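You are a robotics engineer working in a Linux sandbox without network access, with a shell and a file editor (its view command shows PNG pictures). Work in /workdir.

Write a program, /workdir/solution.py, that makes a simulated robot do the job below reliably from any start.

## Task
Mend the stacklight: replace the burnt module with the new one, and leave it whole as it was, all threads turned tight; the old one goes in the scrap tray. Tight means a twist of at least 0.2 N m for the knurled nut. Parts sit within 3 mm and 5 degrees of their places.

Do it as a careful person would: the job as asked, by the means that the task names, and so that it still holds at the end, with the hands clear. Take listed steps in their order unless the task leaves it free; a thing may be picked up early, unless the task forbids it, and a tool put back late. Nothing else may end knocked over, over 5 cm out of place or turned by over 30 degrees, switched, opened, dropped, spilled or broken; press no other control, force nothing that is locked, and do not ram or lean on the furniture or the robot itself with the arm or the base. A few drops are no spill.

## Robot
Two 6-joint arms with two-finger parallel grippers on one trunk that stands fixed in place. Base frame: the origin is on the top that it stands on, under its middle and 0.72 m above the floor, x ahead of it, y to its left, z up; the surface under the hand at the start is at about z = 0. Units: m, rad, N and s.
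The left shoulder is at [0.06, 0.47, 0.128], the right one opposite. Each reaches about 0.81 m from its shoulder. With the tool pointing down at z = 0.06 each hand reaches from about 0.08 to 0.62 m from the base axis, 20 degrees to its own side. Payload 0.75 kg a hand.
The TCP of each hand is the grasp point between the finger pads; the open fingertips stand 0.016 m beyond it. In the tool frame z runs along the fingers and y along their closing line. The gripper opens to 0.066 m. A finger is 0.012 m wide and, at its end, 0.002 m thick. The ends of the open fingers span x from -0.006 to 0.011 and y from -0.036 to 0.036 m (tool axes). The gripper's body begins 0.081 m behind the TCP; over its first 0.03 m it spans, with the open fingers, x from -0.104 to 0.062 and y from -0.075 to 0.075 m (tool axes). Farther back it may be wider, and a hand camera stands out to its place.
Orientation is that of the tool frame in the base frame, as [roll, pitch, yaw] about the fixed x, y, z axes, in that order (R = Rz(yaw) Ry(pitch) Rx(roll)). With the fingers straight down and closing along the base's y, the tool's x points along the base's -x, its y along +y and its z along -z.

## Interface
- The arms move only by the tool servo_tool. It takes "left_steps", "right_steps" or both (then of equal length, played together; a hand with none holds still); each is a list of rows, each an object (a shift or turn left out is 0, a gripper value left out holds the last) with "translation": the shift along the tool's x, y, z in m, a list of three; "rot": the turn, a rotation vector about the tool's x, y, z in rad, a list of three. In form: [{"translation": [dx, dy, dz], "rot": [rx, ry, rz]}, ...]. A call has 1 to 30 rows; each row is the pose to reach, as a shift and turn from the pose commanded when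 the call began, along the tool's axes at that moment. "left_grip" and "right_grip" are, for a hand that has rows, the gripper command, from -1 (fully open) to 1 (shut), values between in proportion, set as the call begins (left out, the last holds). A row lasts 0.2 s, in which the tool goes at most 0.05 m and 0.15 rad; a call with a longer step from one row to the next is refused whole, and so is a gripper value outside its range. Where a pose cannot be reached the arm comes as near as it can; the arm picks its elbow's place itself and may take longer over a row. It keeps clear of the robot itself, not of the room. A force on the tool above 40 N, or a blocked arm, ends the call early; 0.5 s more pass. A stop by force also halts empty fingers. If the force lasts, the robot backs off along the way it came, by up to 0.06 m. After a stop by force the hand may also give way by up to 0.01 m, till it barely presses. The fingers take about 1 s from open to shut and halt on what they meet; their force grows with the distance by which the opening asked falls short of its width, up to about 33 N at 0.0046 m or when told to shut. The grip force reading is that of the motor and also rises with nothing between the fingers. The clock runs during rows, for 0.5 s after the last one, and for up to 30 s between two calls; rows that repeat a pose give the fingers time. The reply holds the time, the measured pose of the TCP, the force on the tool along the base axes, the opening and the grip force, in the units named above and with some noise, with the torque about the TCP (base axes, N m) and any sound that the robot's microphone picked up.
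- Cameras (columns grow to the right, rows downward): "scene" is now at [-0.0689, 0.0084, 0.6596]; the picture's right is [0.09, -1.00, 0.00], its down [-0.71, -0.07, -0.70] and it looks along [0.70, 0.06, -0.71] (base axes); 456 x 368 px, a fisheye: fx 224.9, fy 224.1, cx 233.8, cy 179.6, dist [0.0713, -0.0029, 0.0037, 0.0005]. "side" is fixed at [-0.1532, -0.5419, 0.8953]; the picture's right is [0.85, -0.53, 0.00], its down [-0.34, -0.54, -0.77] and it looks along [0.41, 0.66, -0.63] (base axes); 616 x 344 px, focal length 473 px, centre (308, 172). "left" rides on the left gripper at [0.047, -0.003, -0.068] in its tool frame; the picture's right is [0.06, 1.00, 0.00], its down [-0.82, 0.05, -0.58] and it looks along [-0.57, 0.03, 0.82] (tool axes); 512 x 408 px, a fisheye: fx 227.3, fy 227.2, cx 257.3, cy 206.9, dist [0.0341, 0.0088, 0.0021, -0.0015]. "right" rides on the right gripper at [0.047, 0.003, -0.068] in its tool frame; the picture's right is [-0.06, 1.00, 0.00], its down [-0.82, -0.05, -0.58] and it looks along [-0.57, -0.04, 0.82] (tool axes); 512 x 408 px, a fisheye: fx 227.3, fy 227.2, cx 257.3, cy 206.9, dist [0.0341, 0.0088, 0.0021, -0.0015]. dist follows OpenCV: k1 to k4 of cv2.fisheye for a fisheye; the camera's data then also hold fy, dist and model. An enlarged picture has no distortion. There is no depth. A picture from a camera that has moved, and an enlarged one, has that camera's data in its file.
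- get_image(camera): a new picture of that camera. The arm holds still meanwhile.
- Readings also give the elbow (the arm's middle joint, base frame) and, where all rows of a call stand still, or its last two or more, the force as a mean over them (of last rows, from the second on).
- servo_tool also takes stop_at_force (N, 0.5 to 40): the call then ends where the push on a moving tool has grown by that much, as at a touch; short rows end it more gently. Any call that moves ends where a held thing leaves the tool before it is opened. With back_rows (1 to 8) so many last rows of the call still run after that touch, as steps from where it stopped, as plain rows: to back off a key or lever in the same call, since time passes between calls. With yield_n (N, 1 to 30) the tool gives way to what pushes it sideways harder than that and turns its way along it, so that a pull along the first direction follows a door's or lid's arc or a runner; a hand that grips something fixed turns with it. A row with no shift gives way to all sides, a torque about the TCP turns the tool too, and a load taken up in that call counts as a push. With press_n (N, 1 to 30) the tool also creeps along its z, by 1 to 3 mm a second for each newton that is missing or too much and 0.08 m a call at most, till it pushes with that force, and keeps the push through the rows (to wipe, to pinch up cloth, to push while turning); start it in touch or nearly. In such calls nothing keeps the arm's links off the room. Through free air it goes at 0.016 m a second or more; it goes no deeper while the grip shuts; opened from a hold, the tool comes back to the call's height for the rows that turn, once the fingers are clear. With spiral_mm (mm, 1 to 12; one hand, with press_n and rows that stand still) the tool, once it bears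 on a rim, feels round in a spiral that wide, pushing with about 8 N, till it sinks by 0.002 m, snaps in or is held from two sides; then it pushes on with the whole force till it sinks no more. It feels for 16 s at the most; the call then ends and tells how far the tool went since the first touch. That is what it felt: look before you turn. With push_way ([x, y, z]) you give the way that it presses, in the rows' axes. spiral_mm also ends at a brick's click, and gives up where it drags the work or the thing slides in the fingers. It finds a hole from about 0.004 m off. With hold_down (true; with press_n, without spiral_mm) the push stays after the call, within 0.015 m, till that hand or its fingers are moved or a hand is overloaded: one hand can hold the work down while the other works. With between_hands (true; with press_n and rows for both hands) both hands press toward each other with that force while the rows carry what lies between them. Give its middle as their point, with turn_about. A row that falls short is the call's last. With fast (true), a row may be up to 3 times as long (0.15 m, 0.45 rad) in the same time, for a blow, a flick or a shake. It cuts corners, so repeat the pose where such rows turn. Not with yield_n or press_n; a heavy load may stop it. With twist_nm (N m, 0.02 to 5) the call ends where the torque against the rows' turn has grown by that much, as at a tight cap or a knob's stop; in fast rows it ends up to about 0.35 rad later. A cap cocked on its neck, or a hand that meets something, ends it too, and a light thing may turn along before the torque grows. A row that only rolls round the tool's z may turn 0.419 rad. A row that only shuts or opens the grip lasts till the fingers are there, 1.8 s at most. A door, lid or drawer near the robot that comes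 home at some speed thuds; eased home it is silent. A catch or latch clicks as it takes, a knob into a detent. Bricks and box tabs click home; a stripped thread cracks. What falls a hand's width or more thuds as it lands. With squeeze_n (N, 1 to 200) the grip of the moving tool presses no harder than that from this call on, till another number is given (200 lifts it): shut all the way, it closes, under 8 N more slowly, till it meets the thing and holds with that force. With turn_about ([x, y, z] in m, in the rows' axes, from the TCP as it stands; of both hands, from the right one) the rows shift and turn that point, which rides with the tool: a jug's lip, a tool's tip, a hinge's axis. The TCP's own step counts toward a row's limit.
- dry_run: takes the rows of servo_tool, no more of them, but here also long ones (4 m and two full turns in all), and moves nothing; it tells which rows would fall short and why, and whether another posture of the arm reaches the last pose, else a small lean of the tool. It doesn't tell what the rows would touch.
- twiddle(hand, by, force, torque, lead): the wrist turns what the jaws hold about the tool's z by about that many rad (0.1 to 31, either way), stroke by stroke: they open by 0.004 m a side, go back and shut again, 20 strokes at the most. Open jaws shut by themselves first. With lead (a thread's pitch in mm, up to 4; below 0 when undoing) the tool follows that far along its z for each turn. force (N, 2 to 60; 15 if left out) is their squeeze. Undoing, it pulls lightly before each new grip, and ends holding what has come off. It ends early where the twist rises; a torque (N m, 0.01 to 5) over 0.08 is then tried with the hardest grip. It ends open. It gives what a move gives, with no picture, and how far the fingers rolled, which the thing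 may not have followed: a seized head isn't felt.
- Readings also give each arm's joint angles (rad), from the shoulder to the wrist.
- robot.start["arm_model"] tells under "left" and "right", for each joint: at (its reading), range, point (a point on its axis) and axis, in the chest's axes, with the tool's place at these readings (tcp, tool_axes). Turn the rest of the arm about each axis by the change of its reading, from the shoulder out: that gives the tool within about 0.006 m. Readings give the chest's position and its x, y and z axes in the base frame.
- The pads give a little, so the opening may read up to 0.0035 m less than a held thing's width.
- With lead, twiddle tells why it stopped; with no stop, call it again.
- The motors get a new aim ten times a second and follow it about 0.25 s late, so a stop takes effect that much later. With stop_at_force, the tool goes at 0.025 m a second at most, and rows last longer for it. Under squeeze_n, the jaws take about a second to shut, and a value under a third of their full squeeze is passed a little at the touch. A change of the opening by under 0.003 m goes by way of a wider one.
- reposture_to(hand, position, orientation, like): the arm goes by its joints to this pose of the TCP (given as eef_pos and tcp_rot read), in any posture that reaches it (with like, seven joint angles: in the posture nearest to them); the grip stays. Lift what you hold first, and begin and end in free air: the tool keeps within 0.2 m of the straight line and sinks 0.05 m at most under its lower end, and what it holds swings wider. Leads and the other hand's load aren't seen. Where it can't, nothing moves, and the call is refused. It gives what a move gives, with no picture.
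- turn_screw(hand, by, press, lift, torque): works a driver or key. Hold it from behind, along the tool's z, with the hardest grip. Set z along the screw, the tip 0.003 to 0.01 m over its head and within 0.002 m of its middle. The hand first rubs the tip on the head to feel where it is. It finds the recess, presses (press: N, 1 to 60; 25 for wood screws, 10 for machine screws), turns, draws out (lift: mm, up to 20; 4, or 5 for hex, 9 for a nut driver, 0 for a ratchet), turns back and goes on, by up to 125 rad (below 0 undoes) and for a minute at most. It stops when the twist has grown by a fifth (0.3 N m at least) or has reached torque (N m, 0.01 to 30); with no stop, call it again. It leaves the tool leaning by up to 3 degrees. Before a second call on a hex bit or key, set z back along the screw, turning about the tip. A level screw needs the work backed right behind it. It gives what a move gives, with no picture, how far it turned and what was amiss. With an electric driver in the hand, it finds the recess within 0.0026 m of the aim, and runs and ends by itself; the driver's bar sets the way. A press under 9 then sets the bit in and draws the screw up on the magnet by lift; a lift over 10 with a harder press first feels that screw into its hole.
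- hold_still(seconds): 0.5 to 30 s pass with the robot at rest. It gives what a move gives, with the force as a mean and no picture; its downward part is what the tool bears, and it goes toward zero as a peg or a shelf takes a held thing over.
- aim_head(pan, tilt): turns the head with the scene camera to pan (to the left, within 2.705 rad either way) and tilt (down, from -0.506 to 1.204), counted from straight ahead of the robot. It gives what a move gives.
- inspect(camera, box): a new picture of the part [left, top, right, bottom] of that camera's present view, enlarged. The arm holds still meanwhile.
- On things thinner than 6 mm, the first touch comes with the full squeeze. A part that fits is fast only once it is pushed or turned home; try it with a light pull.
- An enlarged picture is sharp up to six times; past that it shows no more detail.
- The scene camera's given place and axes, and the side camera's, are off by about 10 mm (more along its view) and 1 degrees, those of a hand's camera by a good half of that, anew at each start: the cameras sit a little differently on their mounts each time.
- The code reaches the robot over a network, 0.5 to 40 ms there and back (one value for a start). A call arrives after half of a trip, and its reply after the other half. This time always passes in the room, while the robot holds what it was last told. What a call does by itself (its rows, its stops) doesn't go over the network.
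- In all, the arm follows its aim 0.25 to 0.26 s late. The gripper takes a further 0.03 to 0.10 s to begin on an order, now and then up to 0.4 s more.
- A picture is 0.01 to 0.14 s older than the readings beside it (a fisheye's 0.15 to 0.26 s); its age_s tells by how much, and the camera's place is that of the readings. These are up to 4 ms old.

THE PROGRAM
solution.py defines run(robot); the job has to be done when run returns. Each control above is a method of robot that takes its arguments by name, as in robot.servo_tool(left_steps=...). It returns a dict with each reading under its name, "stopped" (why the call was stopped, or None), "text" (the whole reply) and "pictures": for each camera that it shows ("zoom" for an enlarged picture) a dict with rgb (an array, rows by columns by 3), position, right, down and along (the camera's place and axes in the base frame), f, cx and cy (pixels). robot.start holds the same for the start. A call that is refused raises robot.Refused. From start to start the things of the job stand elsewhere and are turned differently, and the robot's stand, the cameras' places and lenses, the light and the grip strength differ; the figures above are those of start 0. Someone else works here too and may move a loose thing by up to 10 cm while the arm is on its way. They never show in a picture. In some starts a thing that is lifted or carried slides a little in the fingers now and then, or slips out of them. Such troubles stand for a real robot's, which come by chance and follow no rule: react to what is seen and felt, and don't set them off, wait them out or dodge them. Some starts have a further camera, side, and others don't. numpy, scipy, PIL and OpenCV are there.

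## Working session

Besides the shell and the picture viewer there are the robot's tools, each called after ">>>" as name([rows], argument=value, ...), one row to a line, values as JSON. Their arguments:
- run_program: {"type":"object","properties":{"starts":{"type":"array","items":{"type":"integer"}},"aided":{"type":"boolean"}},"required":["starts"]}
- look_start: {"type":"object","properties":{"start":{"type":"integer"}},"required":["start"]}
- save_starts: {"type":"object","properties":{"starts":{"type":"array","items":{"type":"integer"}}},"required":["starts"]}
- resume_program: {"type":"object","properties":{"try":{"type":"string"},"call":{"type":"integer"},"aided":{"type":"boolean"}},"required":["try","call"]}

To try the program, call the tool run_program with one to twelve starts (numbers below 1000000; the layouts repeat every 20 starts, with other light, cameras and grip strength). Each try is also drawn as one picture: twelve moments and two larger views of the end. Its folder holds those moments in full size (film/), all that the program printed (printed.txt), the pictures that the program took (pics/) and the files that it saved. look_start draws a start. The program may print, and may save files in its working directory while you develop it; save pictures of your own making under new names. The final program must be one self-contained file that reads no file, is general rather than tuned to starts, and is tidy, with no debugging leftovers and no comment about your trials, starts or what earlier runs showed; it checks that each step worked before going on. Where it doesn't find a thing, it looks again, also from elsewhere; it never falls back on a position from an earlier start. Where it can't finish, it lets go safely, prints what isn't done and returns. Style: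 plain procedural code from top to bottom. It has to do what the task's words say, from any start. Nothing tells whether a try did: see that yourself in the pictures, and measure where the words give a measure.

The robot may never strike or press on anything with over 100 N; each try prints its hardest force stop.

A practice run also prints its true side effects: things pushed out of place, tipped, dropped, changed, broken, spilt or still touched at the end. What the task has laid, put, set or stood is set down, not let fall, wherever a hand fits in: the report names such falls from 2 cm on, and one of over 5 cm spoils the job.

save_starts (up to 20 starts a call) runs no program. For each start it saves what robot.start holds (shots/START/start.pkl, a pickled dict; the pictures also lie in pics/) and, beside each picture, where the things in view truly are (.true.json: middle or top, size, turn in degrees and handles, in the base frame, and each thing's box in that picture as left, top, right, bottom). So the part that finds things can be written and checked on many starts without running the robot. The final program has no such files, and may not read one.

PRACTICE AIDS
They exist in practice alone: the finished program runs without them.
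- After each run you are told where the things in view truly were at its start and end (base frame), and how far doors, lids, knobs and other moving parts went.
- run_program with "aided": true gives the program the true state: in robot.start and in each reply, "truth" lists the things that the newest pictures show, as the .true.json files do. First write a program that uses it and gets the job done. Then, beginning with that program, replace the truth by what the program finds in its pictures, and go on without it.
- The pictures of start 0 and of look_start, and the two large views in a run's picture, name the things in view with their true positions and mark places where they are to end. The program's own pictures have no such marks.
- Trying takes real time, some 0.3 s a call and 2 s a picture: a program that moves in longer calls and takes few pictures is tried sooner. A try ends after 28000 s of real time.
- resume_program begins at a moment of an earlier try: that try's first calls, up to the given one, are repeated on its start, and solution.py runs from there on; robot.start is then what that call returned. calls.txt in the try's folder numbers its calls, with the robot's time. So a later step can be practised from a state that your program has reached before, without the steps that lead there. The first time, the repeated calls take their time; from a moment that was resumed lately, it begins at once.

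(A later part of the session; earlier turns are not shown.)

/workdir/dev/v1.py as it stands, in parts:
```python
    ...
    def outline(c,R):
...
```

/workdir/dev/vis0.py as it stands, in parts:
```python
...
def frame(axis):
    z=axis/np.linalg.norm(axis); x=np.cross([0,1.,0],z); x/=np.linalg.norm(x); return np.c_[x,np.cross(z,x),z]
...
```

View /workdir/dev/m.png

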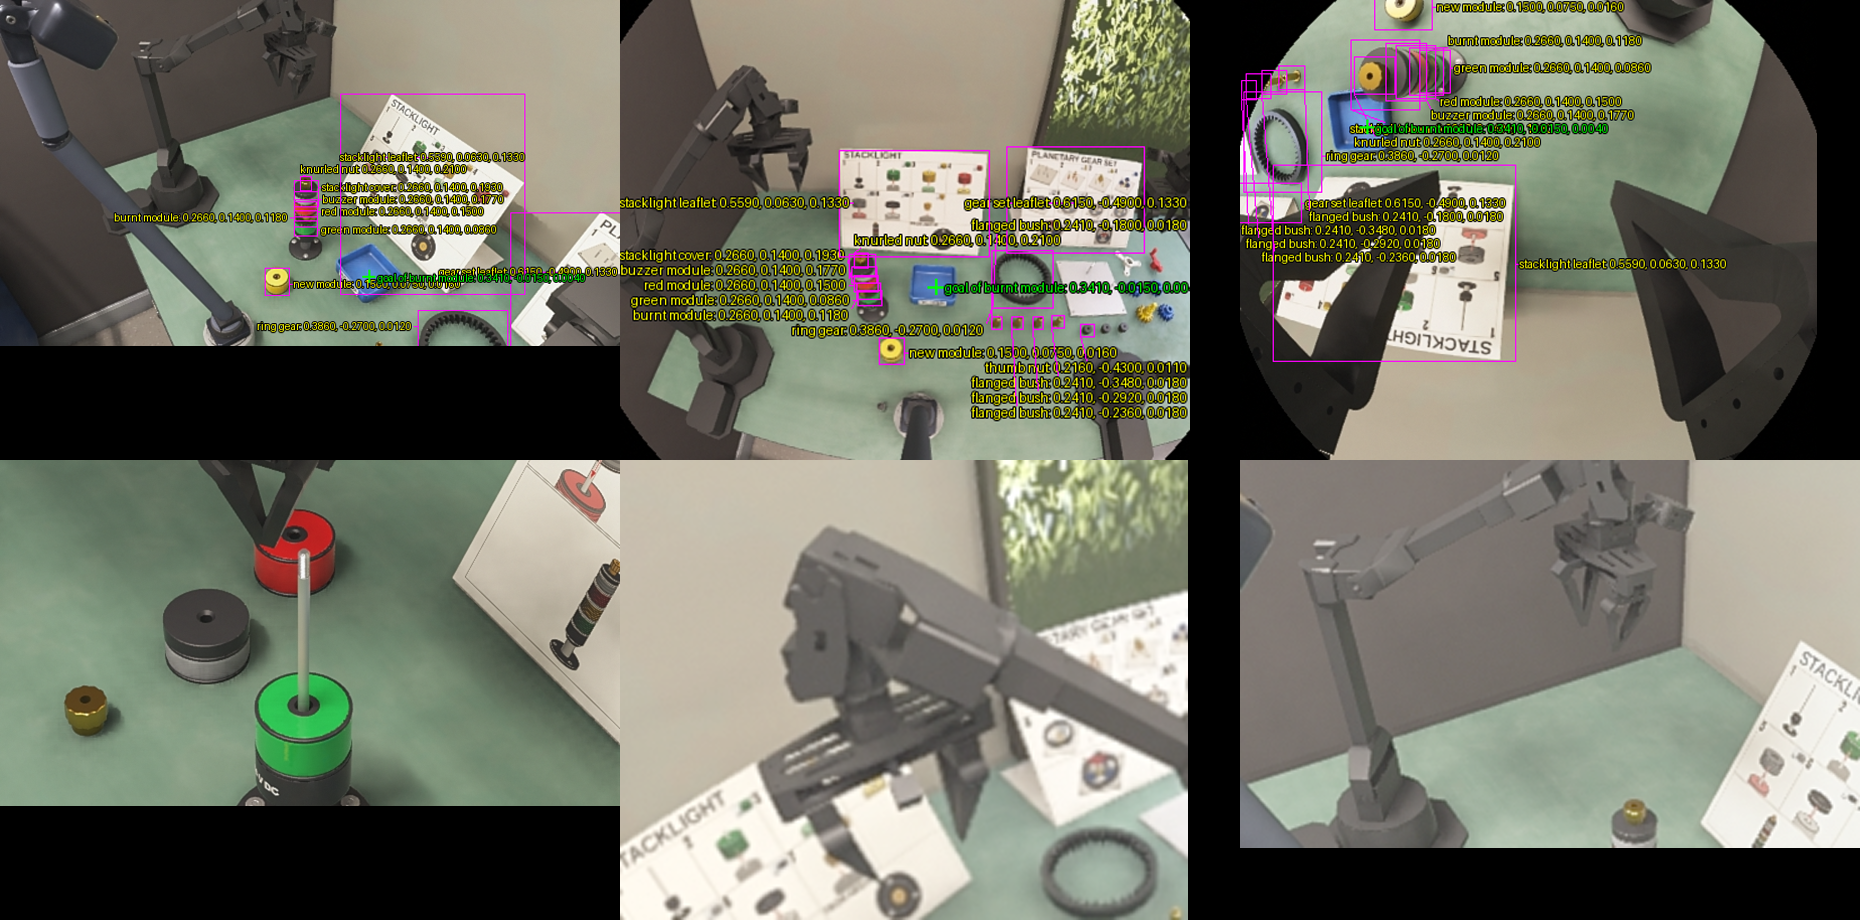

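Create /workdir/src.py:
```python
"""Mend the stacklight: strip it down to the burnt module, scrap that, fit the new one and rebuild it.

Units are m, rad, N and s. A pose is a pair (position, axes). A part's pose is that of the middle of its top face.
"""
from types import SimpleNamespace as Record

import cv2
import numpy as np
from scipy.ndimage import maximum_filter
from scipy.optimize import least_squares
from scipy.spatial.transform import Rotation

UP = np.array([0.0, 0.0, 1.0])
HANDS = ("left", "right")

# The product. Rings are the circular edges that the cameras fit: (radius, height below the top face).
RADIUS = 0.027
FLANGE = (0.042, 0.003)
ROD_TOP = 0.215
PITCH = 0.001
MODULE_RINGS = [(0.0248, 0), (0.009, 0), (0.0051, 0), (RADIUS, 0), (RADIUS, 0.032)]
PARTS = {
    "nut": dict(top=0.221, height=0.022, radius=0.013, depth=0.014, colour="brass", rings=[(0.0033, 0)]),
    "cover": dict(top=0.199, height=0.011, radius=RADIUS, depth=0.0075, colour="dark",
                  rings=[(RADIUS, 0), (0.0061, 0)]),
    "buzzer": dict(top=0.188, height=0.022, radius=RADIUS, depth=0.016, colour="grey",
                   rings=[(0.0248, 0), (0.009, 0), (0.0051, 0), (RADIUS, 0), (RADIUS, 0.022)]),
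    "red module": dict(top=0.166, height=0.032, radius=RADIUS, depth=0.020, colour="red", rings=MODULE_RINGS),
    "burnt module": dict(top=0.134, height=0.032, radius=RADIUS, depth=0.012, colour="brass", rings=MODULE_RINGS),
    "new module": dict(top=0.134, height=0.032, radius=RADIUS, depth=0.012, colour="yellow", rings=MODULE_RINGS),
    "green module": dict(top=0.102, height=0.032, radius=RADIUS, depth=0.012, colour="green", rings=MODULE_RINGS),
}
TRAY_FLOOR = 0.004
TIGHT = 0.36

# The hand, in its tool frame. Boxes are (x from, x to, |y| from, |y| to, z from, z to).
TIP = 0.016
TIP_X = (-0.0017, 0.0083)
OPENING = 0.0663
HAND_BOXES = np.array([
    (-0.006, 0.011, 0.033, 0.040, 0.004, TIP),
    (-0.015, 0.016, 0.033, 0.052, -0.020, 0.004),
    (-0.035, 0.030, 0.033, 0.075, -0.081, -0.020),
    (0.025, 0.070, -0.025, 0.025, -0.081, -0.058),
    (-0.104, 0.062, -0.075, 0.075, -0.111, -0.081),
    (-0.110, 0.065, -0.085, 0.085, -0.160, -0.111),
])
FOREARM_RADIUS = 0.04

# The top-down map of the bench.
CELL = 0.003
GRID = np.stack(np.meshgrid(np.arange(-0.1, 0.7, CELL), np.arange(-0.6, 0.6, CELL), [0.0], indexing="ij"), -1)[:, :, 0]


class GiveUp(Exception):
    """The job cannot be finished."""


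class Setback(Exception):
    """A step failed in a way that a fresh look and a new attempt may put right."""


# ---------------------------------------------------------------- geometry

def unit(v):
    return v / np.maximum(np.linalg.norm(v, axis=-1, keepdims=True), 1e-12)


def turn(vector):
    return Rotation.from_rotvec(vector).as_matrix()


def turn_vector(axes):
    return Rotation.from_matrix(axes).as_rotvec()


def swing(a, b):
    """The least turn that takes the direction a to the direction b."""
    return turn(unit(np.cross(a, b)) * np.arctan2(np.linalg.norm(np.cross(a, b)), a @ b))


def facing(yaw, lean):
    """Tool axes with the fingers down, their tips leaning out towards the heading yaw."""
    return turn(yaw * UP) @ turn([0, -lean, 0]) @ np.diag([-1.0, 1.0, -1.0])


def heading(v):
    return np.arctan2(v[1], v[0])


def apart(a, b):
    """The level distance between points."""
    return np.linalg.norm((a - b)[..., :2], axis=-1)


def circle(count):
    angles = np.linspace(0, 2 * np.pi, count, endpoint=False)
    return np.c_[np.cos(angles), np.sin(angles), np.zeros(count)]


def between(a, b, shares):
    """Poses on the straight way from pose a to pose b."""
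    whole = turn_vector(b[1] @ a[1].T)
    return [(a[0] + s * (b[0] - a[0]), turn(s * whole) @ a[1]) for s in shares]


def steps_between(a, b, shift, angle):
    """How many steps of at most that shift and angle lead from pose a to pose b."""
    turned = np.linalg.norm(turn_vector(b[1] @ a[1].T))
    return int(np.ceil(max(np.linalg.norm(b[0] - a[0]) / shift, turned / angle, 1)))


# ---------------------------------------------------------------- fitting outlines to a picture

def as_picture(data):
    return Record(rgb=data["rgb"], position=np.array(data["position"], float),
                  axes=np.array([data["right"], data["down"], data["along"]], float).T,
                  focal=np.array([data["f"], data.get("fy", data["f"])]), middle=np.array([data["cx"], data["cy"]]),
                  dist=data["dist"] if data.get("model") == "fisheye" else None,
                  tones=cv2.GaussianBlur(16 * np.sqrt(data["rgb"].astype(np.float32)), (0, 0), 1.0))


def pixels(picture, points):
    """Where points show in a picture, as (column, row) of its array."""
    seen = (points - picture.position) @ picture.axes
    if picture.dist is None:
        scale = 1 / np.maximum(seen[..., 2], 1e-3)
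    else:
        off = np.maximum(np.linalg.norm(seen[..., :2], axis=-1), 1e-9)
        angle = np.minimum(np.arctan2(off, seen[..., 2]), 1.6)
        scale = angle * (1 + sum(k * angle ** (2 * i + 2) for i, k in enumerate(picture.dist))) / off
    return picture.middle - 0.5 + picture.focal * seen[..., :2] * scale[..., None]


def sample(image, where):
    where = where.astype(np.float32)
    return cv2.remap(image, where[..., 0], where[..., 1], cv2.INTER_LINEAR)


def in_view(picture, where):
    return np.all((where > 3) & (where < np.array(picture.rgb.shape[1::-1]) - 4), axis=-1)


def edge_lines(picture, points, tangents):
    """The pixels of points on an outline, and the outline's normals there."""
    where = pixels(picture, points)
    along = unit(pixels(picture, points + 1e-4 * tangents) - where)
    return where, np.c_[along[:, 1], -along[:, 0]]


def finger_outline():
    """Points and tangents on the edges of the open fingertips, in the tool frame."""
    points, tangents = [], []
    for side in (-1, 1):
        far, near = (np.array([x, side * OPENING / 2, TIP]) for x in TIP_X)
        for corner, way, length in ((far, [1, 0, 0], 0.008), (far, [-0.37, 0.104 * side, -1], 0.02),
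                                    (near + [0, 0.0018 * side, 0], [0.19, 0.46 * side, -1], 0.02)):
            points.append(corner + np.outer(np.linspace(0.002, length, 14), way))
            tangents.append(np.tile(way, (14, 1)))
    return np.vstack(points), np.vstack(tangents)


def ring_outline(rings, eye):
    """Points and tangents on those arcs of a round part's rings that show clearly from eye, in the part's frame."""
    points, tangents = [], []
    for radius, below in rings:
        out = circle(int(72 * np.sqrt(radius / RADIUS)))
        ring = radius * out - below * UP
        sight = eye - ring
        if below > 0:
            level = sight[:, :2]
            share = np.clip(-(ring[:, :2] * level).sum(1) / (level ** 2).sum(1), 0.002, below / (eye[2] + below))
            clear = np.linalg.norm(ring[:, :2] + share[:, None] * level, axis=1) > min(radius, RADIUS + 0.001) + 2e-5
        else:
            clear = (radius < RADIUS) | ((sight * out).sum(1) < 0)
        points.append(ring[clear])
        tangents.append(np.cross(UP, out[clear]))
    return np.vstack(points), np.vstack(tangents)


def knurl_outline(eye):
    """Points and tangents on the nut's twelve-pointed top edge and on the near side of its knurl's lower edge."""
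    corners = circle(24) * np.tile([0.013, 0.012], 12)[:, None]
    sides = np.roll(corners, -1, axis=0) - corners
    points = np.vstack([corners + share * sides for share in (0.25, 0.5, 0.75)])
    tangents = np.tile(unit(sides), (3, 1))
    near = unit(points) @ unit(eye * [1, 1, 0]) > 0.7
    return np.vstack([points, points[near] - 0.014 * UP]), np.vstack([tangents, tangents[near]])


def part_outline(part, eye, more_rings=()):
    pieces = [ring_outline(part.rings + list(more_rings), eye)]
    if part.name == "nut":
        pieces.append(knurl_outline(eye))
    return tuple(np.vstack(piece) for piece in zip(*pieces))


def best_shifts(picture, points, tangents, span, step):
    """The few shifts within span that lay an outline best on the picture's edges, each with its score."""
    down, right = np.gradient(picture.tones, axis=(0, 1))
    xx, yy, xy = (right * right).sum(2), (down * down).sum(2), (right * down).sum(2)
    strength = np.sqrt(xx + yy) + 1e-3
    field = np.dstack([xx - yy, 2 * xy]) / (strength * (strength + 5))[..., None]
    blur = 0.6 * step * picture.focal[0] / np.linalg.norm(points.mean(0) - picture.position)
    field = cv2.GaussianBlur(field, (0, 0), max(blur, 0.7))
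    ticks = [d * np.arange(-np.ceil(s / d), np.ceil(s / d) + 1) for s, d in zip(span, (step, step, 1.5 * step))]
    shifts = np.stack(np.meshgrid(*ticks, indexing="ij"), -1)
    nx, ny = edge_lines(picture, points, tangents)[1].T
    wanted = np.c_[nx * nx - ny * ny, 2 * nx * ny]
    score = np.array([(sample(field, pixels(picture, layer.reshape(-1, 1, 3) + points)) * wanted).sum((1, 2))
                      for layer in shifts]).reshape(shifts.shape[:3])
    peaks = score == maximum_filter(score, 3)
    return sorted(zip(score[peaks], shifts[peaks]), key=lambda peak: -peak[0])[:4]


def snap_to_edges(picture, outline, pose, tilt):
    """Refines a pose, which may tilt by about that much. Gives it and the share of the outline that lies on edges."""
    centre, axes = pose
    for reach in (7, 4, 2.5, 2):
        points, tangents = outline((picture.position - centre) @ axes)
        where, normals = edge_lines(picture, centre + points @ axes.T, tangents @ axes.T)
        shown = in_view(picture, where)
        if shown.sum() < 20:
            return (centre, axes), 0.0
        points, where, normals = points[shown], where[shown], normals[shown]
        offsets = np.arange(-reach - 1.5, reach + 1.6, 0.5)
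        profile = sample(picture.tones, where[:, None] + offsets[:, None] * normals[:, None])
        slope = np.linalg.norm(profile[:, 4:] - profile[:, :-4], axis=2) / 2
        before, at, after, offsets = slope[:, :-2], slope[:, 1:-1], slope[:, 2:], offsets[3:-3]
        crests = (at >= before) & (at >= after)
        best = np.argmax(crests * np.sqrt(np.minimum(at, 12)) * np.exp(-(offsets / reach) ** 2), axis=1)
        before, at, after = (values[np.arange(len(best)), best] for values in (before, at, after))
        fine = 0.25 * np.clip((before - after) / np.minimum(before - 2 * at + after, -1e-6), -1, 1)
        edges = where + (offsets[best] + fine)[:, None] * normals
        weight = np.clip((at - 1) / 3, 0, 1) * crests.any(1)

        def misses(change):
            moved = centre + change[:3] + points @ (turn(change[3:]) @ axes).T
            return ((pixels(picture, moved) - edges) * normals).sum(1)

        def costs(change):
            tilted = turn(change[3:]) @ axes[:, 2] - pose[1][:, 2]
            return np.r_[weight * misses(change), change[:3] / 0.01, change[3:] / 0.1, tilted / tilt]

        change = least_squares(costs, np.zeros(6), loss="cauchy", f_scale=max(0.5, reach / 5),
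                               x_scale=[1e-3] * 3 + [1e-2] * 3, max_nfev=12).x
        support = float(np.sum(weight * (np.abs(misses(change)) < 1.3)) / len(shown))
        centre, axes = centre + change[:3], turn(change[3:]) @ axes
    return (centre, axes), support


def fit_outline(picture, outline, pose, span, tilt, spins=(0.0,)):
    """The pose within span of the given one at which an outline fits the picture best, and how well (0 to 1)."""
    starts = []
    for spin in spins:
        centre, axes = pose[0], pose[1] @ turn(spin * UP)
        points, tangents = outline((picture.position - centre) @ axes)
        step = np.clip(span[0] / 10, 0.001, 0.002)
        starts += [(score, (centre + shift, axes))
                   for score, shift in best_shifts(picture, centre + points @ axes.T, tangents @ axes.T, span, step)]
    starts.sort(key=lambda start: -start[0])
    return max((snap_to_edges(picture, outline, start, tilt) for _, start in starts[:4]), key=lambda fit: fit[1])


# ---------------------------------------------------------------- reading the bench by its colours

def colour_masks(picture):
    """Masks of the colours that matter, with the light's cast taken from the pale green mat."""
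    logs = np.log(cv2.GaussianBlur(picture.rgb.astype(np.float32), (0, 0), 0.7) + 8)
    tints = np.dstack([logs[..., 0] - logs[..., 1], logs[..., 2] - logs[..., 1], logs.max(2)])
    bench = sample(tints, pixels(picture, GRID[50:170:3, 70:330:3])).reshape(-1, 3)
    pale = bench[(bench[:, 0] < -0.04) & (bench[:, 0] > -0.3) & (bench[:, 1] < 0) & (bench[:, 2] > 4)]
    cast = np.median(pale, axis=0) if len(pale) > 50 else np.array([-0.12, -0.18, 5.05])
    red, blue, light = (tints - cast - [0.16, 0.16, 0]).transpose(2, 0, 1)
    mat = (abs(red + 0.17) < 0.1) & (abs(blue + 0.16) < 0.15) & (light > -1)
    plain = ~mat & (abs(red) < 0.2) & (abs(blue + 0.05) < 0.25)
    masks = dict(mat=mat, white=plain & (light > 0.1), dark=plain & (light < -0.35), grey=plain & (light < 0.3),
                 red=(red > 0.6) & (blue > -0.5), green=(red < -0.45) & (blue < -0.2), blue=(blue > 0.2) & (red < -0.2),
                 yellow=(blue < -0.6) & (abs(red - 0.03) < 0.15) & (light > -0.1),
                 brass=(blue < -0.45) & (red > 0.13) & (red < 0.6) & (light < 0.25))
    return {name: mask.astype(np.float32) for name, mask in masks.items()}


def top_view(picture, mask, height):
    """A mask as a map of the bench, for things that stand that high."""
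    return sample(mask, pixels(picture, GRID + height * UP))


def mean_around(chart, inner, outer):
    """For each cell of a map, its mean over a ring about that cell."""
    ticks = CELL * np.arange(-int(outer / CELL), int(outer / CELL) + 1)
    radii = np.hypot(*np.meshgrid(ticks, ticks))
    kernel = ((radii >= inner) & (radii <= outer)).astype(np.float32)
    return cv2.filter2D(chart, -1, kernel / kernel.sum())


def best_cell(score):
    cell = np.unravel_index(np.argmax(score), score.shape)
    return GRID[cell].copy(), score[cell]


def spot_stacklight(picture):
    """The foot of the column that shows red above green, or None."""
    masks = colour_masks(picture)
    wall = GRID + 0.8 * RADIUS * unit((picture.position - GRID) * [1, 1, 0])
    bands = [mean_around(sample(masks[colour], pixels(picture, wall + height * UP)), 0, 0.018)
             for colour, height in (("red", 0.150), ("green", 0.086))]
    foot, score = best_cell(bands[0] * bands[1])
    return foot if score > 0.08 else None


def spot_tray(picture):
    """The middle of the blue tray's floor, or None where it doesn't show whole."""
    blue = top_view(picture, colour_masks(picture)["blue"], 0.02) > 0.5
    blue = cv2.morphologyEx(blue.astype(np.uint8), cv2.MORPH_OPEN, np.ones((3, 3), np.uint8))
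    for contour in cv2.findContours(blue, cv2.RETR_EXTERNAL, cv2.CHAIN_APPROX_NONE)[0]:
        (column, row), sides, _ = cv2.minAreaRect(contour)
        if min(sides) * CELL > 0.095 and max(sides) * CELL < 0.15 and cv2.contourArea(contour) * CELL ** 2 > 0.008:
            return GRID[0, 0] + [row * CELL, column * CELL, TRAY_FLOOR]
    return None


def leaflet_points(picture):
    """Points on the sloping white boards that stand behind the work."""
    white = top_view(picture, colour_masks(picture)["white"], 0) * (GRID[..., 0] > 0.25)
    white = cv2.morphologyEx((white > 0.5).astype(np.uint8), cv2.MORPH_OPEN, np.ones((5, 5), np.uint8))
    front = np.where(white.any(0), GRID[white.argmax(0), 0, 0], 1.0)
    front = -maximum_filter(-front, 15)
    return np.array([[x + 0.73 * z, y, z] for x, y in zip(front[::6], GRID[0, ::6, 1])
                     for z in np.arange(0, 0.28, 0.027)])


def hide_stacklight(picture, foot, mask):
    """A mask without what the stacklight covers."""
    column = np.vstack([foot + (RADIUS + 0.006) * circle(16) + z * UP for z in (0.0, 0.23)])
    return cv2.fillConvexPoly(mask.copy(), cv2.convexHull(np.round(pixels(picture, column)).astype(np.int32)), 0)


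def spot_part(job, picture, part):
    """The likeliest places of a loose part, best first."""
    masks = colour_masks(picture)
    own = top_view(picture, hide_stacklight(picture, job.foot, masks[part.colour]), 0.75 * part.height)
    mat = top_view(picture, masks["mat"], 0.75 * part.height)
    ground = np.maximum(mat, top_view(picture, masks["blue"], 0.75 * part.height))
    inner, outer = part.radius + 0.008, part.radius + 0.02
    score = mean_around(own - 0.5 * mat, 0, part.radius) - mean_around(own, inner, outer)
    score[mean_around(ground, inner, outer) < 0.15] = 0
    for other in job.parts.values():
        if other is not part and other.place in ("bench", "tray"):
            score[apart(GRID, other.pose[0]) < other.radius + 0.005] *= 0.3
    score *= np.exp(-(apart(GRID, part.pose[0]) / 0.45) ** 2)
    places = []
    while len(places) < 3:
        place, value = best_cell(score)
        if value < 0.12:
            break
        places.append(place + part.height * UP)
        score[apart(GRID, place) < 0.045] = 0
    return places


# ---------------------------------------------------------------- the arms' reach and their room

def describe_arm(start, hand):
    model = start["arm_model"][hand]
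    shoulder, elbow, wrist, tcp = (np.array(p) for p in (*(model["point"][i] for i in (1, 3, 5)), model["tcp"]))
    position, axes = read_pose(start, hand)
    camera = as_picture(start["pictures"][hand])
    return Record(name=hand, shoulder=shoulder + start["chest position"], upper=np.linalg.norm(elbow - shoulder),
                  fore=np.linalg.norm(wrist - elbow), length=np.linalg.norm(tcp - wrist),
                  bend_limit=model["range"][5][1] - 0.04, roll_limit=model["range"][6][1] - 0.25,
                  home=(shoulder * [1, 1, 0] + [0.24, 0, 0.33], facing(0, 0)), aim=(position, axes), camera=camera,
                  mount=((camera.position - position) @ axes, axes.T @ camera.axes), camera_error=None, held=None)


def posture(arm, pose):
    """The wrist's place, the elbow's place and the wrist's roll for a tool pose, or None where it is out of reach."""
    position, axes = pose
    wrist = position - arm.length * axes[:, 2]
    line = wrist - arm.shoulder
    stretch = np.linalg.norm(line)
    if stretch > arm.upper + arm.fore - 0.012 or apart(wrist, arm.shoulder) < 0.13:
        return None
    along = (stretch ** 2 + arm.upper ** 2 - arm.fore ** 2) / (2 * stretch)
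    rise = unit(np.cross(line, np.cross(UP, line)))
    elbow = arm.shoulder + along * line / stretch + np.sqrt(arm.upper ** 2 - along ** 2) * rise
    forearm = unit(wrist - elbow)
    hinge = unit(np.cross(forearm, axes[:, 2]))
    roll = np.arctan2(-hinge @ axes[:, 0], hinge @ axes[:, 1])
    if not 0.4 < np.arccos(forearm @ axes[:, 2]) < arm.bend_limit or abs(roll) > arm.roll_limit:
        return None
    return Record(wrist=wrist, elbow=elbow, roll=roll)


def tall_things(job, whole=False):
    """Points on all that an arm could run into: the stacklight as it now stands, the leaflets and the robot's trunk."""
    standing = [part.top for part in job.parts.values() if part.place == "stack" and part.radius == RADIUS]
    top = PARTS["cover"]["top"] if whole else max(standing)
    points = [job.foot + RADIUS * circle(14) + z * UP for z in np.arange(top, 0.03, -0.015)]
    rod = 0.013 if whole or job.parts["nut"].place == "stack" else 0.003
    points += [job.foot + rod * circle(6) + z * UP for z in np.arange(0.221, top - 0.01, -0.01)]
    points += [0.03 * circle(10) + z * UP for z in np.arange(0, 0.6, 0.03)]
    for arm in job.arms.values():
        points += [arm.shoulder * [1, 1, 0] + 0.09 * circle(20) + z * UP for z in (0.03, 0.08, 0.13)]
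    return np.vstack(points + [job.leaflet])


def room(arm, pose, things):
    """How far the hand, its load and the forearm stay from the nearest of these points; -1 out of reach."""
    joints = posture(arm, pose)
    if joints is None:
        return -1.0
    position, axes = pose
    local = (things - position) @ axes
    local = local[np.linalg.norm(local, axis=1) < 0.3]
    gaps = [0.1]
    if len(local):
        folded = np.c_[local[:, 0], abs(local[:, 1]), local[:, 2]][:, None]
        outside = np.maximum(np.maximum(HAND_BOXES[:, ::2] - folded, folded - HAND_BOXES[:, 1::2]), 0)
        gaps.append(np.linalg.norm(outside, axis=2).min())
    if len(local) and arm.held is not None:
        centre, part_axes = arm.held.in_hand
        inside = (local - centre) @ part_axes
        above = np.maximum(np.maximum(inside[:, 2], -arm.held.height - inside[:, 2]), 0)
        gaps.append(np.hypot(np.maximum(np.hypot(inside[:, 0], inside[:, 1]) - arm.held.radius, 0), above).min())
    line = joints.elbow - joints.wrist
    share = np.clip((things - joints.wrist) @ line / (line @ line), -0.05, 1)
    gaps.append(np.linalg.norm(things - joints.wrist - share[:, None] * line, axis=1).min() - FOREARM_RADIUS)
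    return min(gaps)


def plan_route(job, arm, goal):
    """The corners of a short way from the arm's pose to goal that keeps clear of things, or None."""
    things = tall_things(job)
    start = arm.aim
    margin = min(0.022, 0.8 * max(room(arm, goal, things), 0.004), 0.8 * max(room(arm, start, things), 0.004))
    halfway = (start[0] + goal[0]) / 2
    inward = unit((arm.shoulder - halfway) * [1, 1, 0])
    routes = []
    for first in (0, 0.06, 0.12, 0.18, 0.23):
        for last in (0, 0.06, 0.12, 0.18, 0.23):
            a, b = (start[0] + first * UP, start[1]), (goal[0] + last * UP, goal[1])
            routes.append([start, a, b, goal])
            for pull, lean in ((0, 0), (0, 0.3), (0.08, 0), (0.16, 0), (-0.08, 0.3)):
                for height in ((a[0][2] + b[0][2]) / 2, max(a[0][2], b[0][2])):
                    middle = (halfway * [1, 1, 0] + height * UP + pull * inward, facing(heading(-inward), lean))
                    routes.append([start, a, middle, b, goal])
    routes.sort(key=lambda route: 0.03 * len(route) + sum(np.linalg.norm(a[0] - b[0]) for a, b in zip(route, route[1:])))
    known = {}

    def is_clear(a, b):
        key = b"".join(array.tobytes() for array in (*a, *b))
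        if key not in known:
            count = steps_between(a, b, 0.015, 0.1)
            known[key] = all(room(arm, pose, things) >= margin
                             for pose in between(a, b, np.arange(count, 0, -1) / count))
        return known[key]

    for route in routes:
        legs = [(a, b) for a, b in zip(route, route[1:]) if np.linalg.norm(a[0] - b[0]) + abs(a[1] - b[1]).sum() > 0]
        if all(is_clear(a, b) for a, b in legs):
            return [b for _, b in legs]
    return None


# ---------------------------------------------------------------- moving

def read_pose(reading, hand):
    return np.array(reading[hand + "_eef_pos"]), Rotation.from_euler("xyz", reading[hand + "_tcp_rot"]).as_matrix()


def tool_pose(job, arm):
    return read_pose(job.reading, arm.name)


def grip_width(job, arm):
    return job.reading[arm.name + "_grip_width"]


def play(job, arm, poses, **options):
    """Sends the arm through these poses, one a row. False where the robot stopped short."""
    for first in range(0, len(poses), 30):
        position, axes = arm.aim
        batch = poses[first:first + 30]
        rows = [{"translation": ((p - position) @ axes).tolist(), "rot": turn_vector(axes.T @ a).tolist()}
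                for p, a in batch]
        job.reading = job.robot.servo_tool(**{arm.name + "_steps": rows}, **options)
        arm.aim = tool_pose(job, arm) if job.reading["stopped"] else batch[-1]
        if arm.held is not None and grip_width(job, arm) < 2 * arm.held.radius - 0.008:
            raise Setback(f"the {arm.held.name} left the fingers")
        if job.reading["stopped"]:
            return False
    return True


def glide(job, arm, corners, speed=0.04):
    """Moves through poses in straight lines, easing in and out of each."""
    poses, start = [], arm.aim
    for corner in corners:
        count = steps_between(start, corner, speed / 1.5, 0.09)
        shares = np.arange(1, count + 1) / count
        poses += between(start, corner, shares ** 2 * (3 - 2 * shares))
        start = corner
    if not play(job, arm, poses):
        raise Setback(f"the {arm.name} arm was stopped on its way")


def shift(job, arm, change, speed=0.02):
    glide(job, arm, [(arm.aim[0] + change, arm.aim[1])], speed)


def close_in(job, arm, goal):
    """A short move to a pose, which makes up for how far the tool now trails its aim."""
    position, axes = tool_pose(job, arm)
    glide(job, arm, [(arm.aim[0] + goal[0] - position, goal[1] @ axes.T @ arm.aim[1])], 0.02)


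def travel(job, arm, goal):
    """Takes a hand to a pose in free air, after the other one has made way."""
    for other in job.arms.values():
        if other is not arm and np.linalg.norm(other.aim[0] - other.home[0]) > 0.05:
            follow_route(job, other, other.home)
    follow_route(job, arm, goal)


def follow_route(job, arm, goal):
    route = plan_route(job, arm, goal)
    if route is None:
        raise Setback(f"the {arm.name} arm has no clear way")
    glide(job, arm, route)


def set_fingers(job, arm, width, lift=0.0):
    """Opens the fingers to a width, or shuts them with 0."""
    if width > 0:
        arm.held = None
    command = float(np.clip(1 - width / 0.033, -1, 1))
    play(job, arm, [(arm.aim[0] + lift * UP, arm.aim[1])], **{arm.name + "_grip": command})


def slack(arm):
    """About how far the aim can run ahead of the tool before the joints' friction gives way."""
    return 0.002 + 0.011 * apart(arm.aim[0], arm.shoulder)


def lower(job, arm, point, goal, axis, step=0.003, steer=0.8):
    """Lowers a point of the tool frame along axis to goal in short steps, steering it on to that line.

    Gives how far the aim has run ahead where something bears the hand first, and 0 where the point got there.
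    """
    lead, moving = 0.0, False
    position, axes = tool_pose(job, arm)
    for _ in range(60):
        off = position + axes @ point - goal
        height = off @ axis
        if height < 0.0006:
            return 0.0
        drop = min(step, max(height, 0.001))
        sideways = np.clip(steer * (height * axis - off), -0.003, 0.003)
        if not play(job, arm, [(arm.aim[0] - drop * axis + sideways, arm.aim[1])]):
            return 1e-4
        position, axes = tool_pose(job, arm)
        sunk = height - (position + axes @ point - goal) @ axis
        lead = max(lead + drop - sunk, 0.0)
        if sunk > 0.7 * drop:
            lead, moving = 0.0, True
        if lead > slack(arm) * (1 if moving else 2):
            return lead
    raise Setback(f"the {arm.name} hand does not come down")


# ---------------------------------------------------------------- looking

def survey(job):
    """A picture of the bench from the head, set right by where the hand found the stacklight."""
    picture = as_picture(job.robot.inspect(camera="scene", box=job.scene_box)["pictures"]["zoom"])
    picture.position += job.scene_error
    return picture


def hand_picture(job, arm, points=None):
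    """The hand camera's whole picture, or an enlarged one of these points, with the tool's pose at that moment."""
    if points is None:
        picture = as_picture(job.robot.get_image(camera=arm.name)["pictures"][arm.name])
    else:
        position, axes = tool_pose(job, arm)
        arm.camera.position, arm.camera.axes = position + axes @ arm.mount[0], axes @ arm.mount[1]
        where = pixels(arm.camera, points + (0 if arm.camera_error is None else axes @ arm.camera_error))
        half = np.clip(np.ptp(where, axis=0).max() / 2 + 6, 45, 135)
        size = np.array(arm.camera.rgb.shape[1::-1])
        middle = np.clip((where.min(0) + where.max(0)) / 2, half, size - half)
        box = [int(edge) for edge in (*(middle - half), *(middle + half))]
        picture = as_picture(job.robot.inspect(camera=arm.name, box=box)["pictures"]["zoom"])
    axes = picture.axes @ arm.mount[1].T
    picture.tool = (picture.position - axes @ arm.mount[0], axes)
    if arm.camera_error is not None:
        picture.position -= axes @ arm.camera_error
    return picture


def calibrate_camera(job, arm):
    """Learns how far the hand's camera sits off its given place from where it shows the open fingertips."""
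    points, tangents = finger_outline()
    for roll in (0, 0.4, -0.8, 0):
        if roll:
            glide(job, arm, [(arm.aim[0], arm.aim[1] @ turn(roll * UP))])
        position, axes = tool_pose(job, arm)
        picture = hand_picture(job, arm, position + (points * [2, 1.15, 1]) @ axes.T)
        (centre, _), support = fit_outline(picture, lambda eye: (points, tangents), picture.tool, (0.018,) * 3, 1e-4)
        if support > 0.7:
            arm.camera_error = (centre - picture.tool[0]) @ picture.tool[1]
            return
    raise GiveUp(f"the {arm.name} camera does not show its fingertips")


def look_at(job, arm, part, guess, span, tilt, more_rings=()):
    """Measures a part's pose with the hand's camera, within span (level, up) of guess. None where it isn't there."""
    centre, axes = guess
    rim = [centre + ((radius + span[0]) * circle(12) - below * UP) @ axes.T + rise * UP for rise in (-span[1], span[1])
           for radius, below in [(part.radius, 0), (part.radius, part.height), *more_rings]]
    picture = hand_picture(job, arm, np.vstack(rim))
    spins = np.radians([0, 7.5, 15, 22.5]) if part.name == "nut" else (0.0,)
    pose, support = fit_outline(picture, lambda eye: part_outline(part, eye, more_rings), guess,
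                                (span[0], span[0], span[1]), tilt, spins)
    if support < 0.5:
        return None
    position, axes = picture.tool
    part.in_hand = ((pose[0] - position) @ axes, axes.T @ pose[1])
    return pose


def look_in_hand(job, arm):
    """Measures anew how the held part sits between the fingers."""
    part = arm.held
    position, axes = tool_pose(job, arm)
    centre, part_axes = part.in_hand
    guess = (position + axes @ (centre * [1, 0, 1]), axes @ part_axes)
    for span, tilt in (((0.004, 0.005), 0.03), ((0.01, 0.014), 0.15)):
        if look_at(job, arm, part, guess, span, tilt):
            return
    raise Setback(f"the {part.name} does not show properly in the hand")


def on_rod(job, height):
    """The point of the rod at that height above the bench."""
    return job.nut_home + (height - PARTS["nut"]["top"]) * job.upright[:, 2]


def over_stack(job):
    """The working hand's pose for looking down on the stacklight."""
    return on_rod(job, 0.256), job.work


def look_on_stack(job, part, span=(0.004, 0.004)):
    """Measures a part that ought to be the topmost on the stacklight."""
    return look_at(job, job.worker, part, (on_rod(job, part.top), job.upright), span, 0.003)


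def choose_worker(job):
    """The arm, heading and least lean with which a hand can work all along the rod."""
    others = tall_things(job)
    others = others[apart(others, job.foot) > 0.04]
    for lean in np.radians([0, 15, 20, 25, 30, 35]):
        for arm in sorted(job.arms.values(), key=lambda arm: apart(arm.shoulder, job.foot)):
            yaw = np.radians(30) * np.round(heading(job.foot - arm.shoulder) / np.radians(30))
            tests = [(job.foot + z * UP, facing(yaw + spin, lean))
                     for z, spin in ((0.28, 0), (0.13, 0), (0.235, -0.9), (0.235, 0.9))]
            if all(room(arm, pose, others) > 0.01 for pose in tests):
                return arm, yaw, lean
    raise GiveUp("the stacklight is out of reach")


def find_stacklight(job):
    """Finds the stacklight from the head, then measures its rod and its upright with the working hand's camera."""
    for arm in job.arms.values():
        glide(job, arm, [(arm.home[0] * [1, 1, 0] + arm.aim[0][2] * UP, arm.home[1]), arm.home])
    for pan in (0.1, 0.6, -0.5):
        job.robot.aim_head(pan=pan, tilt=1.0)
        picture = as_picture(job.robot.get_image(camera="scene")["pictures"]["scene"])
        job.foot = spot_stacklight(picture)
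        if job.foot is not None:
            break
    else:
        raise GiveUp("the stacklight is nowhere to be seen")
    job.leaflet = leaflet_points(picture)
    job.robot.aim_head(pan=float(0.6 * heading(job.foot)), tilt=1.05)
    rows, columns = picture.rgb.shape[:2]
    job.scene_box = [columns // 2 - 150, rows // 2 - 150, columns // 2 + 150, rows // 2 + 150]
    seen_at = spot_stacklight(survey(job))
    seen_at = job.foot if seen_at is None else seen_at

    arm, job.yaw, job.lean = choose_worker(job)
    job.worker, job.work, job.upright = arm, facing(job.yaw, job.lean), np.eye(3)
    nut = job.parts["nut"]
    job.nut_home = job.foot + nut.top * UP
    travel(job, arm, (on_rod(job, 0.275), job.work))
    calibrate_camera(job, arm)
    below = [(RADIUS, nut.top - PARTS["cover"]["top"]), (FLANGE[0], nut.top - FLANGE[1])]
    for span, height in (((0.04, 0.015), 0.256), ((0.008, 0.008), 0.245), ((0.004, 0.004), None)):
        pose = None
        for _ in range(3):
            pose = pose or look_at(job, arm, nut, (job.nut_home, job.upright), span, 0.1, below[1:])
        if pose is None:
            raise GiveUp("the hand's camera does not show the stacklight's nut")
        job.nut_home, job.upright = pose[0], swing(UP, pose[1][:, 2])
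        job.work = job.upright @ facing(job.yaw, job.lean)
        if height:
            close_in(job, arm, (on_rod(job, height), job.work))
    job.foot = job.nut_home * [1, 1, 0]
    job.scene_error = job.foot - seen_at
    job.leaflet += job.scene_error
    job.parts["new module"].pose = (job.foot, np.eye(3))


def vantage_pictures(job):
    """Pictures of the bench: from the head, then from the empty working hand turned several ways, then the head again."""
    yield survey(job)
    arm = job.worker
    for spin in (0, 0.8, -0.8):
        pose = (on_rod(job, 0.27), turn(spin * UP) @ job.work)
        if arm.held is None and posture(arm, pose):
            travel(job, arm, pose)
            yield hand_picture(job, arm)
    travel(job, arm, arm.home)
    yield survey(job)


# ---------------------------------------------------------------- gripping and setting down

def pad_point(part):
    """The point of the tool frame that lies on a gripped part's axis. The nut's axis is the wrist's own."""
    return np.array([0.0 if part.name == "nut" else 0.002, 0.0, TIP - part.depth / 2])


def grip_pose(part, pose, axes):
    """The tool pose with these axes at which the fingertips reach the part's grip depth below its top."""
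    centre, upright = pose[0], pose[1][:, 2]
    lowest = min(axes @ (np.array([x, 0, TIP]) - pad_point(part)) @ upright for x in TIP_X)
    return centre - (part.depth + lowest) * upright - axes @ pad_point(part), axes


def above(pose, height):
    return pose[0] + height * UP, pose[1]


def foot_in_hand(part):
    """The middle of a held part's underside, in the tool frame."""
    centre, axes = part.in_hand
    return centre - part.height * axes[:, 2]


def holding_pose(part, foot, upright, axes):
    """The tool pose near these axes that has the held part stand along upright with its underside at foot."""
    axes = swing(axes @ part.in_hand[1][:, 2], upright) @ axes
    return foot - axes @ foot_in_hand(part), axes


def reach_around(job, arm, part, axes, tilt):
    """From above a part, brings the open fingers down on both sides of it."""
    close_in(job, arm, above(grip_pose(part, part.pose, axes), part.depth + 0.009))
    pose = look_at(job, arm, part, part.pose, (0.005, 0.005), tilt)
    if pose is None:
        raise Setback(f"the {part.name} is no longer under the hand")
    part.pose = pose
    goal = grip_pose(part, pose, axes)[0] + axes @ pad_point(part)
    if lower(job, arm, pad_point(part), goal, pose[1][:, 2], 0.004):
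        position, now = tool_pose(job, arm)
        if (position + now @ pad_point(part) - goal)[2] > 0.003:
            raise Setback(f"the fingers met something on the way to the {part.name}")


def take_hold(job, arm, part):
    """Shuts the fingers on the part between them."""
    position, axes = tool_pose(job, arm)
    part.in_hand = ((part.pose[0] - position) @ axes * [1, 0, 1], axes.T @ part.pose[1])
    set_fingers(job, arm, 0)
    if not -0.006 < grip_width(job, arm) - 2 * part.radius < 0.003:
        raise Setback(f"the fingers did not close on the {part.name}")
    arm.held = part


def let_go(job, arm, lead, height):
    """Opens the fingers, takes the push off the arm and rises."""
    set_fingers(job, arm, OPENING, lead)
    shift(job, arm, height * UP)


def bench_upright(job, arm, place):
    """The true upright as this arm reads it over a place: its reading error turns with it about the shoulder."""
    if arm is not job.worker:
        return UP
    return turn((heading(place - arm.shoulder) - heading(job.foot - arm.shoulder)) * UP) @ job.upright[:, 2]


def set_down_pose(job, arm, part, place, others=()):
    """A tool pose, clear of things, that stands the held part on place and that these other arms can reach too."""
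    things = tall_things(job, whole=True)
    for other in others:
        axes = facing(heading(place - other.shoulder), job.lean)
        if min(room(other, (place + z * UP, axes), things) for z in (0.02, 0.12)) < 0.03:
            return None
    for spin in (0, 0.5, -0.5, 1.0, -1.0, 1.6, -1.6, 2.2, -2.2, 2.7, -2.7):
        axes = facing(heading(place - arm.shoulder) + spin, part.lean)
        pose = holding_pose(part, place, bench_upright(job, arm, place), axes)
        if min(room(arm, above(pose, z), things) for z in (0, 0.04, 0.08)) > (0.03 if others else 0.012):
            return pose
    return None


def stand_on(job, arm, part, place, pose):
    """From above place, lowers the held part until it stands there, and lets go."""
    look_in_hand(job, arm)
    upright = bench_upright(job, arm, place)
    pose = holding_pose(part, place, upright, pose[1])
    close_in(job, arm, above(pose, 0.018))
    lead = lower(job, arm, foot_in_hand(part), place - 0.02 * UP, upright, steer=0.3)
    position, axes = tool_pose(job, arm)
    foot = position + axes @ foot_in_hand(part)
    if not lead or foot[2] > place[2] + 0.014:
        shift(job, arm, 0.06 * UP)
        raise Setback(f"the {part.name} did not come to stand where it should")
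    part.pose = (foot + part.height * upright, swing(UP, upright))
    part.gripped = axes
    let_go(job, arm, lead, 0.07)


def park(job, arm, part):
    """Sets the held part down on a free patch of the mat near the stacklight."""
    picture = survey(job)
    job.leaflet = np.vstack([job.leaflet, leaflet_points(picture)]) if not len(job.leaflet) else job.leaflet
    free = (top_view(picture, colour_masks(picture)["mat"], 0) > 0.5).astype(np.uint8)
    space = CELL * cv2.distanceTransform(cv2.medianBlur(free, 3), cv2.DIST_L2, 5)
    cost = apart(GRID, job.foot) + 0.3 * apart(GRID, job.worker.shoulder) - 0.5 * np.minimum(space, 0.09)
    cost[(space < 0.055) | (apart(GRID, job.foot) < 0.13) | (GRID[..., 0] < 0.1)] = np.inf
    for other in job.parts.values():
        if other is not part and other.place == "bench":
            cost[apart(GRID, other.pose[0]) < 0.085] = np.inf
    for _ in range(80):
        place, value = best_cell(-cost)
        if not np.isfinite(value):
            break
        pose = set_down_pose(job, arm, part, place, [job.worker])
        if pose and plan_route(job, arm, above(pose, 0.06)) is not None:
            travel(job, arm, above(pose, 0.06))
            stand_on(job, arm, part, place, pose)
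            part.place = "bench"
            return
        cost[apart(GRID, place) < 0.018] = np.inf
    raise GiveUp(f"there is no free place for the {part.name}")


def scrap(job, arm, part):
    """Sets the held part down in the tray."""
    for picture in vantage_pictures(job):
        tray = spot_tray(picture)
        if tray is not None:
            break
    else:
        raise GiveUp("the scrap tray is nowhere to be seen")
    pose = set_down_pose(job, arm, part, tray)
    if pose is None:
        raise GiveUp("the scrap tray is out of reach")
    travel(job, arm, above(pose, 0.075))
    picture = survey(job)
    if mean_around(top_view(picture, colour_masks(picture)["mat"], 0.02), 0, 0.045)[apart(GRID, tray) < CELL].max() > 0.03:
        travel(job, arm, above(over_stack(job), 0.02))
        raise Setback("the scrap tray has been moved")
    stand_on(job, arm, part, tray, pose)
    part.place = "tray"


def plan_pick(job, part, picture):
    """The arm and tool axes for picking a part off the bench, and their lean; the working grip where there is room."""
    things = tall_things(job)
    centre = part.pose[0]
    clutter = 1 - top_view(picture, colour_masks(picture)["mat"], 0)
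    shadow = unit((centre - picture.position) * [1, 1, 0]) * 0.3 * part.height
    clutter[apart(GRID, centre + shadow) < part.radius + 0.012] = 0
    clutter = mean_around(clutter, 0, 0.012)
    options = []
    for arm in job.arms.values():
        outward = heading(centre - arm.shoulder)
        for lean in {job.lean, *np.radians([0, 15, -15, 25, -25, 35, -35])}:
            direct = arm is job.worker and lean == job.lean
            for spin in np.radians(np.arange(-150, 151, 15)):
                axes = swing(UP, bench_upright(job, arm, centre)) @ facing(outward + spin, lean)
                pose = grip_pose(part, part.pose, axes)
                gap = min(room(arm, above(pose, z), things) for z in (0, 0.035, 0.07))
                if gap < 0.006:
                    continue
                tips = [centre + side * (OPENING / 2 + 0.008) * axes[:, 1] for side in (-1, 1)]
                cells = np.round((np.array(tips) - GRID[0, 0])[:, :2] / CELL).astype(int)
                crowd = clutter[tuple(np.clip(cells, 0, np.array(clutter.shape) - 1).T)].max()
                twist = abs(spin) if part.gripped is None else np.linalg.norm(turn_vector(axes @ part.gripped.T))
                cost = (0 if direct else 1 + 0.3 * (arm is not job.worker) + abs(lean)) + 0.15 * twist
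                options.append((cost + 0.8 * crowd + 90 * max(0.028 - gap, 0), arm, axes, lean))
    return [option[1:] for option in sorted(options, key=lambda option: option[0])]


def hover_over(job, part, picture):
    """Brings a hand above where a part is thought to stand and measures it. Gives that arm and its axes, or None."""
    for span in ((0.03, 0.012), (0.012, 0.01)):
        for arm, axes, lean in plan_pick(job, part, picture)[:12]:
            pose = above(grip_pose(part, part.pose, axes), part.depth + 0.05)
            if plan_route(job, arm, pose) is not None:
                break
        else:
            return None
        guess = (part.pose[0], swing(UP, bench_upright(job, arm, part.pose[0])))
        travel(job, arm, pose)
        if arm.camera_error is None:
            calibrate_camera(job, arm)
        found = look_at(job, arm, part, guess, span, 0.03)
        if found is None:
            return None
        part.pose, part.lean = found, lean
        grip = grip_pose(part, found, axes)
        if min(room(arm, above(grip, z), tall_things(job)) for z in (0, 0.03)) > 0.015:
            break
    return arm, axes


def find_on_bench(job, part):
    """Looks for a loose part until a hand hovers over it. Gives that arm and its axes."""
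    last_seen = part.pose
    for picture in vantage_pictures(job):
        part.pose = last_seen
        for place in spot_part(job, picture, part):
            part.pose = (place, np.eye(3))
            hover = hover_over(job, part, picture)
            if hover:
                return hover
    part.pose = last_seen
    raise GiveUp(f"the {part.name} is nowhere to be found standing within reach")


def pick_up(job, part):
    """Lifts a part off the bench. Gives the arm that holds it."""
    arm, axes = find_on_bench(job, part)
    reach_around(job, arm, part, axes, 0.03)
    take_hold(job, arm, part)
    part.place = "hand"
    shift(job, arm, 0.06 * UP)
    return arm


# ---------------------------------------------------------------- work on the stacklight

def reach_on_stack(job, part):
    """Puts the working hand's open fingers around the topmost part of the stacklight."""
    travel(job, job.worker, over_stack(job))
    pose = look_on_stack(job, part, (0.005, 0.009 if part.name == "nut" else 0.004))
    if pose is None:
        raise Setback(f"the {part.name} does not show on top of the stacklight")
    part.pose = pose
    reach_around(job, job.worker, part, job.work, 0.003)


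def draw_off(job, part):
    """Draws the held part up off the rod."""
    arm = job.worker
    position, axes = tool_pose(job, arm)
    way = on_rod(job, ROD_TOP + 0.025) - position - axes @ foot_in_hand(part)
    part.place, part.lean = "hand", job.lean
    shift(job, arm, way, 0.015)
    look_in_hand(job, arm)


def take_off(job, part):
    reach_on_stack(job, part)
    take_hold(job, job.worker, part)
    job.seats[part.top] = part.pose[0]
    draw_off(job, part)


def enter_rod(job, part):
    """Lowers the held part until the rod's end is well inside its hole."""
    arm, upright = job.worker, job.upright[:, 2]
    depth = 0.004 if part.name == "nut" else 0.007
    across = 0.0013 * job.work[:, 1]
    along = np.cross(upright, across)
    for offset in (0 * along, 0 * along, along, -along, across, -across, 2 * along, -2 * along):
        look_in_hand(job, arm)
        end = on_rod(job, ROD_TOP) + offset
        close_in(job, arm, holding_pose(part, end + 0.011 * upright, upright, job.work))
        lead = lower(job, arm, foot_in_hand(part), end - depth * upright, upright, 0.002)
        if not lead:
            return
        shift(job, arm, (lead + 0.022) * upright)
    raise Setback(f"the {part.name} does not go on to the rod")


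def thread_on(job, part):
    """Slides the held part down the rod until it rests on the one below, and lets go."""
    arm, upright = job.worker, job.upright[:, 2]
    travel(job, arm, holding_pose(part, on_rod(job, ROD_TOP + 0.025), upright, job.work))
    enter_rod(job, part)
    if part.name == "nut":
        seat = on_rod(job, part.top - part.height)
    else:
        seat = job.seats[part.top] - part.height * upright
    position, axes = tool_pose(job, arm)
    way = seat + 0.01 * upright - position - axes @ foot_in_hand(part)
    if way[2] < -0.005:
        shift(job, arm, way, 0.012)
    lead = lower(job, arm, foot_in_hand(part), seat - 0.008 * upright, upright, 0.002, 0.0)
    position, axes = tool_pose(job, arm)
    gap = (position + axes @ foot_in_hand(part) - seat) @ upright
    if gap > (0.009 if part.name == "nut" else 0.004):
        raise Setback(f"the {part.name} sticks on the rod")
    part.place = "stack"
    let_go(job, arm, lead, over_stack(job)[0][2] - position[2] + 0.003)
    if look_on_stack(job, part, (0.004, 0.009 if part.name == "nut" else 0.003)) is None:
        raise Setback(f"the {part.name} does not show in its place")


def stroke_span(job):
    """From which angle to which the working hand can turn about the rod, counted anticlockwise from its working pose."""
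    others = tall_things(job)
    others = others[apart(others, job.foot) > 0.04]
    nut, limits = job.parts["nut"], []
    for way in (-0.1, 0.1):
        angle = 0.0
        while abs(angle) < 3:
            axes = turn((angle + way) * job.upright[:, 2]) @ job.work
            pose = grip_pose(nut, (on_rod(job, nut.top + 0.011), job.upright), axes)
            if room(job.worker, pose, others) < 0.015 or room(job.worker, above(pose, -0.011), others) < 0.015:
                break
            angle += way
        limits.append(angle)
    return limits


def spin_hand(job, angle, follow=False, step=None, **options):
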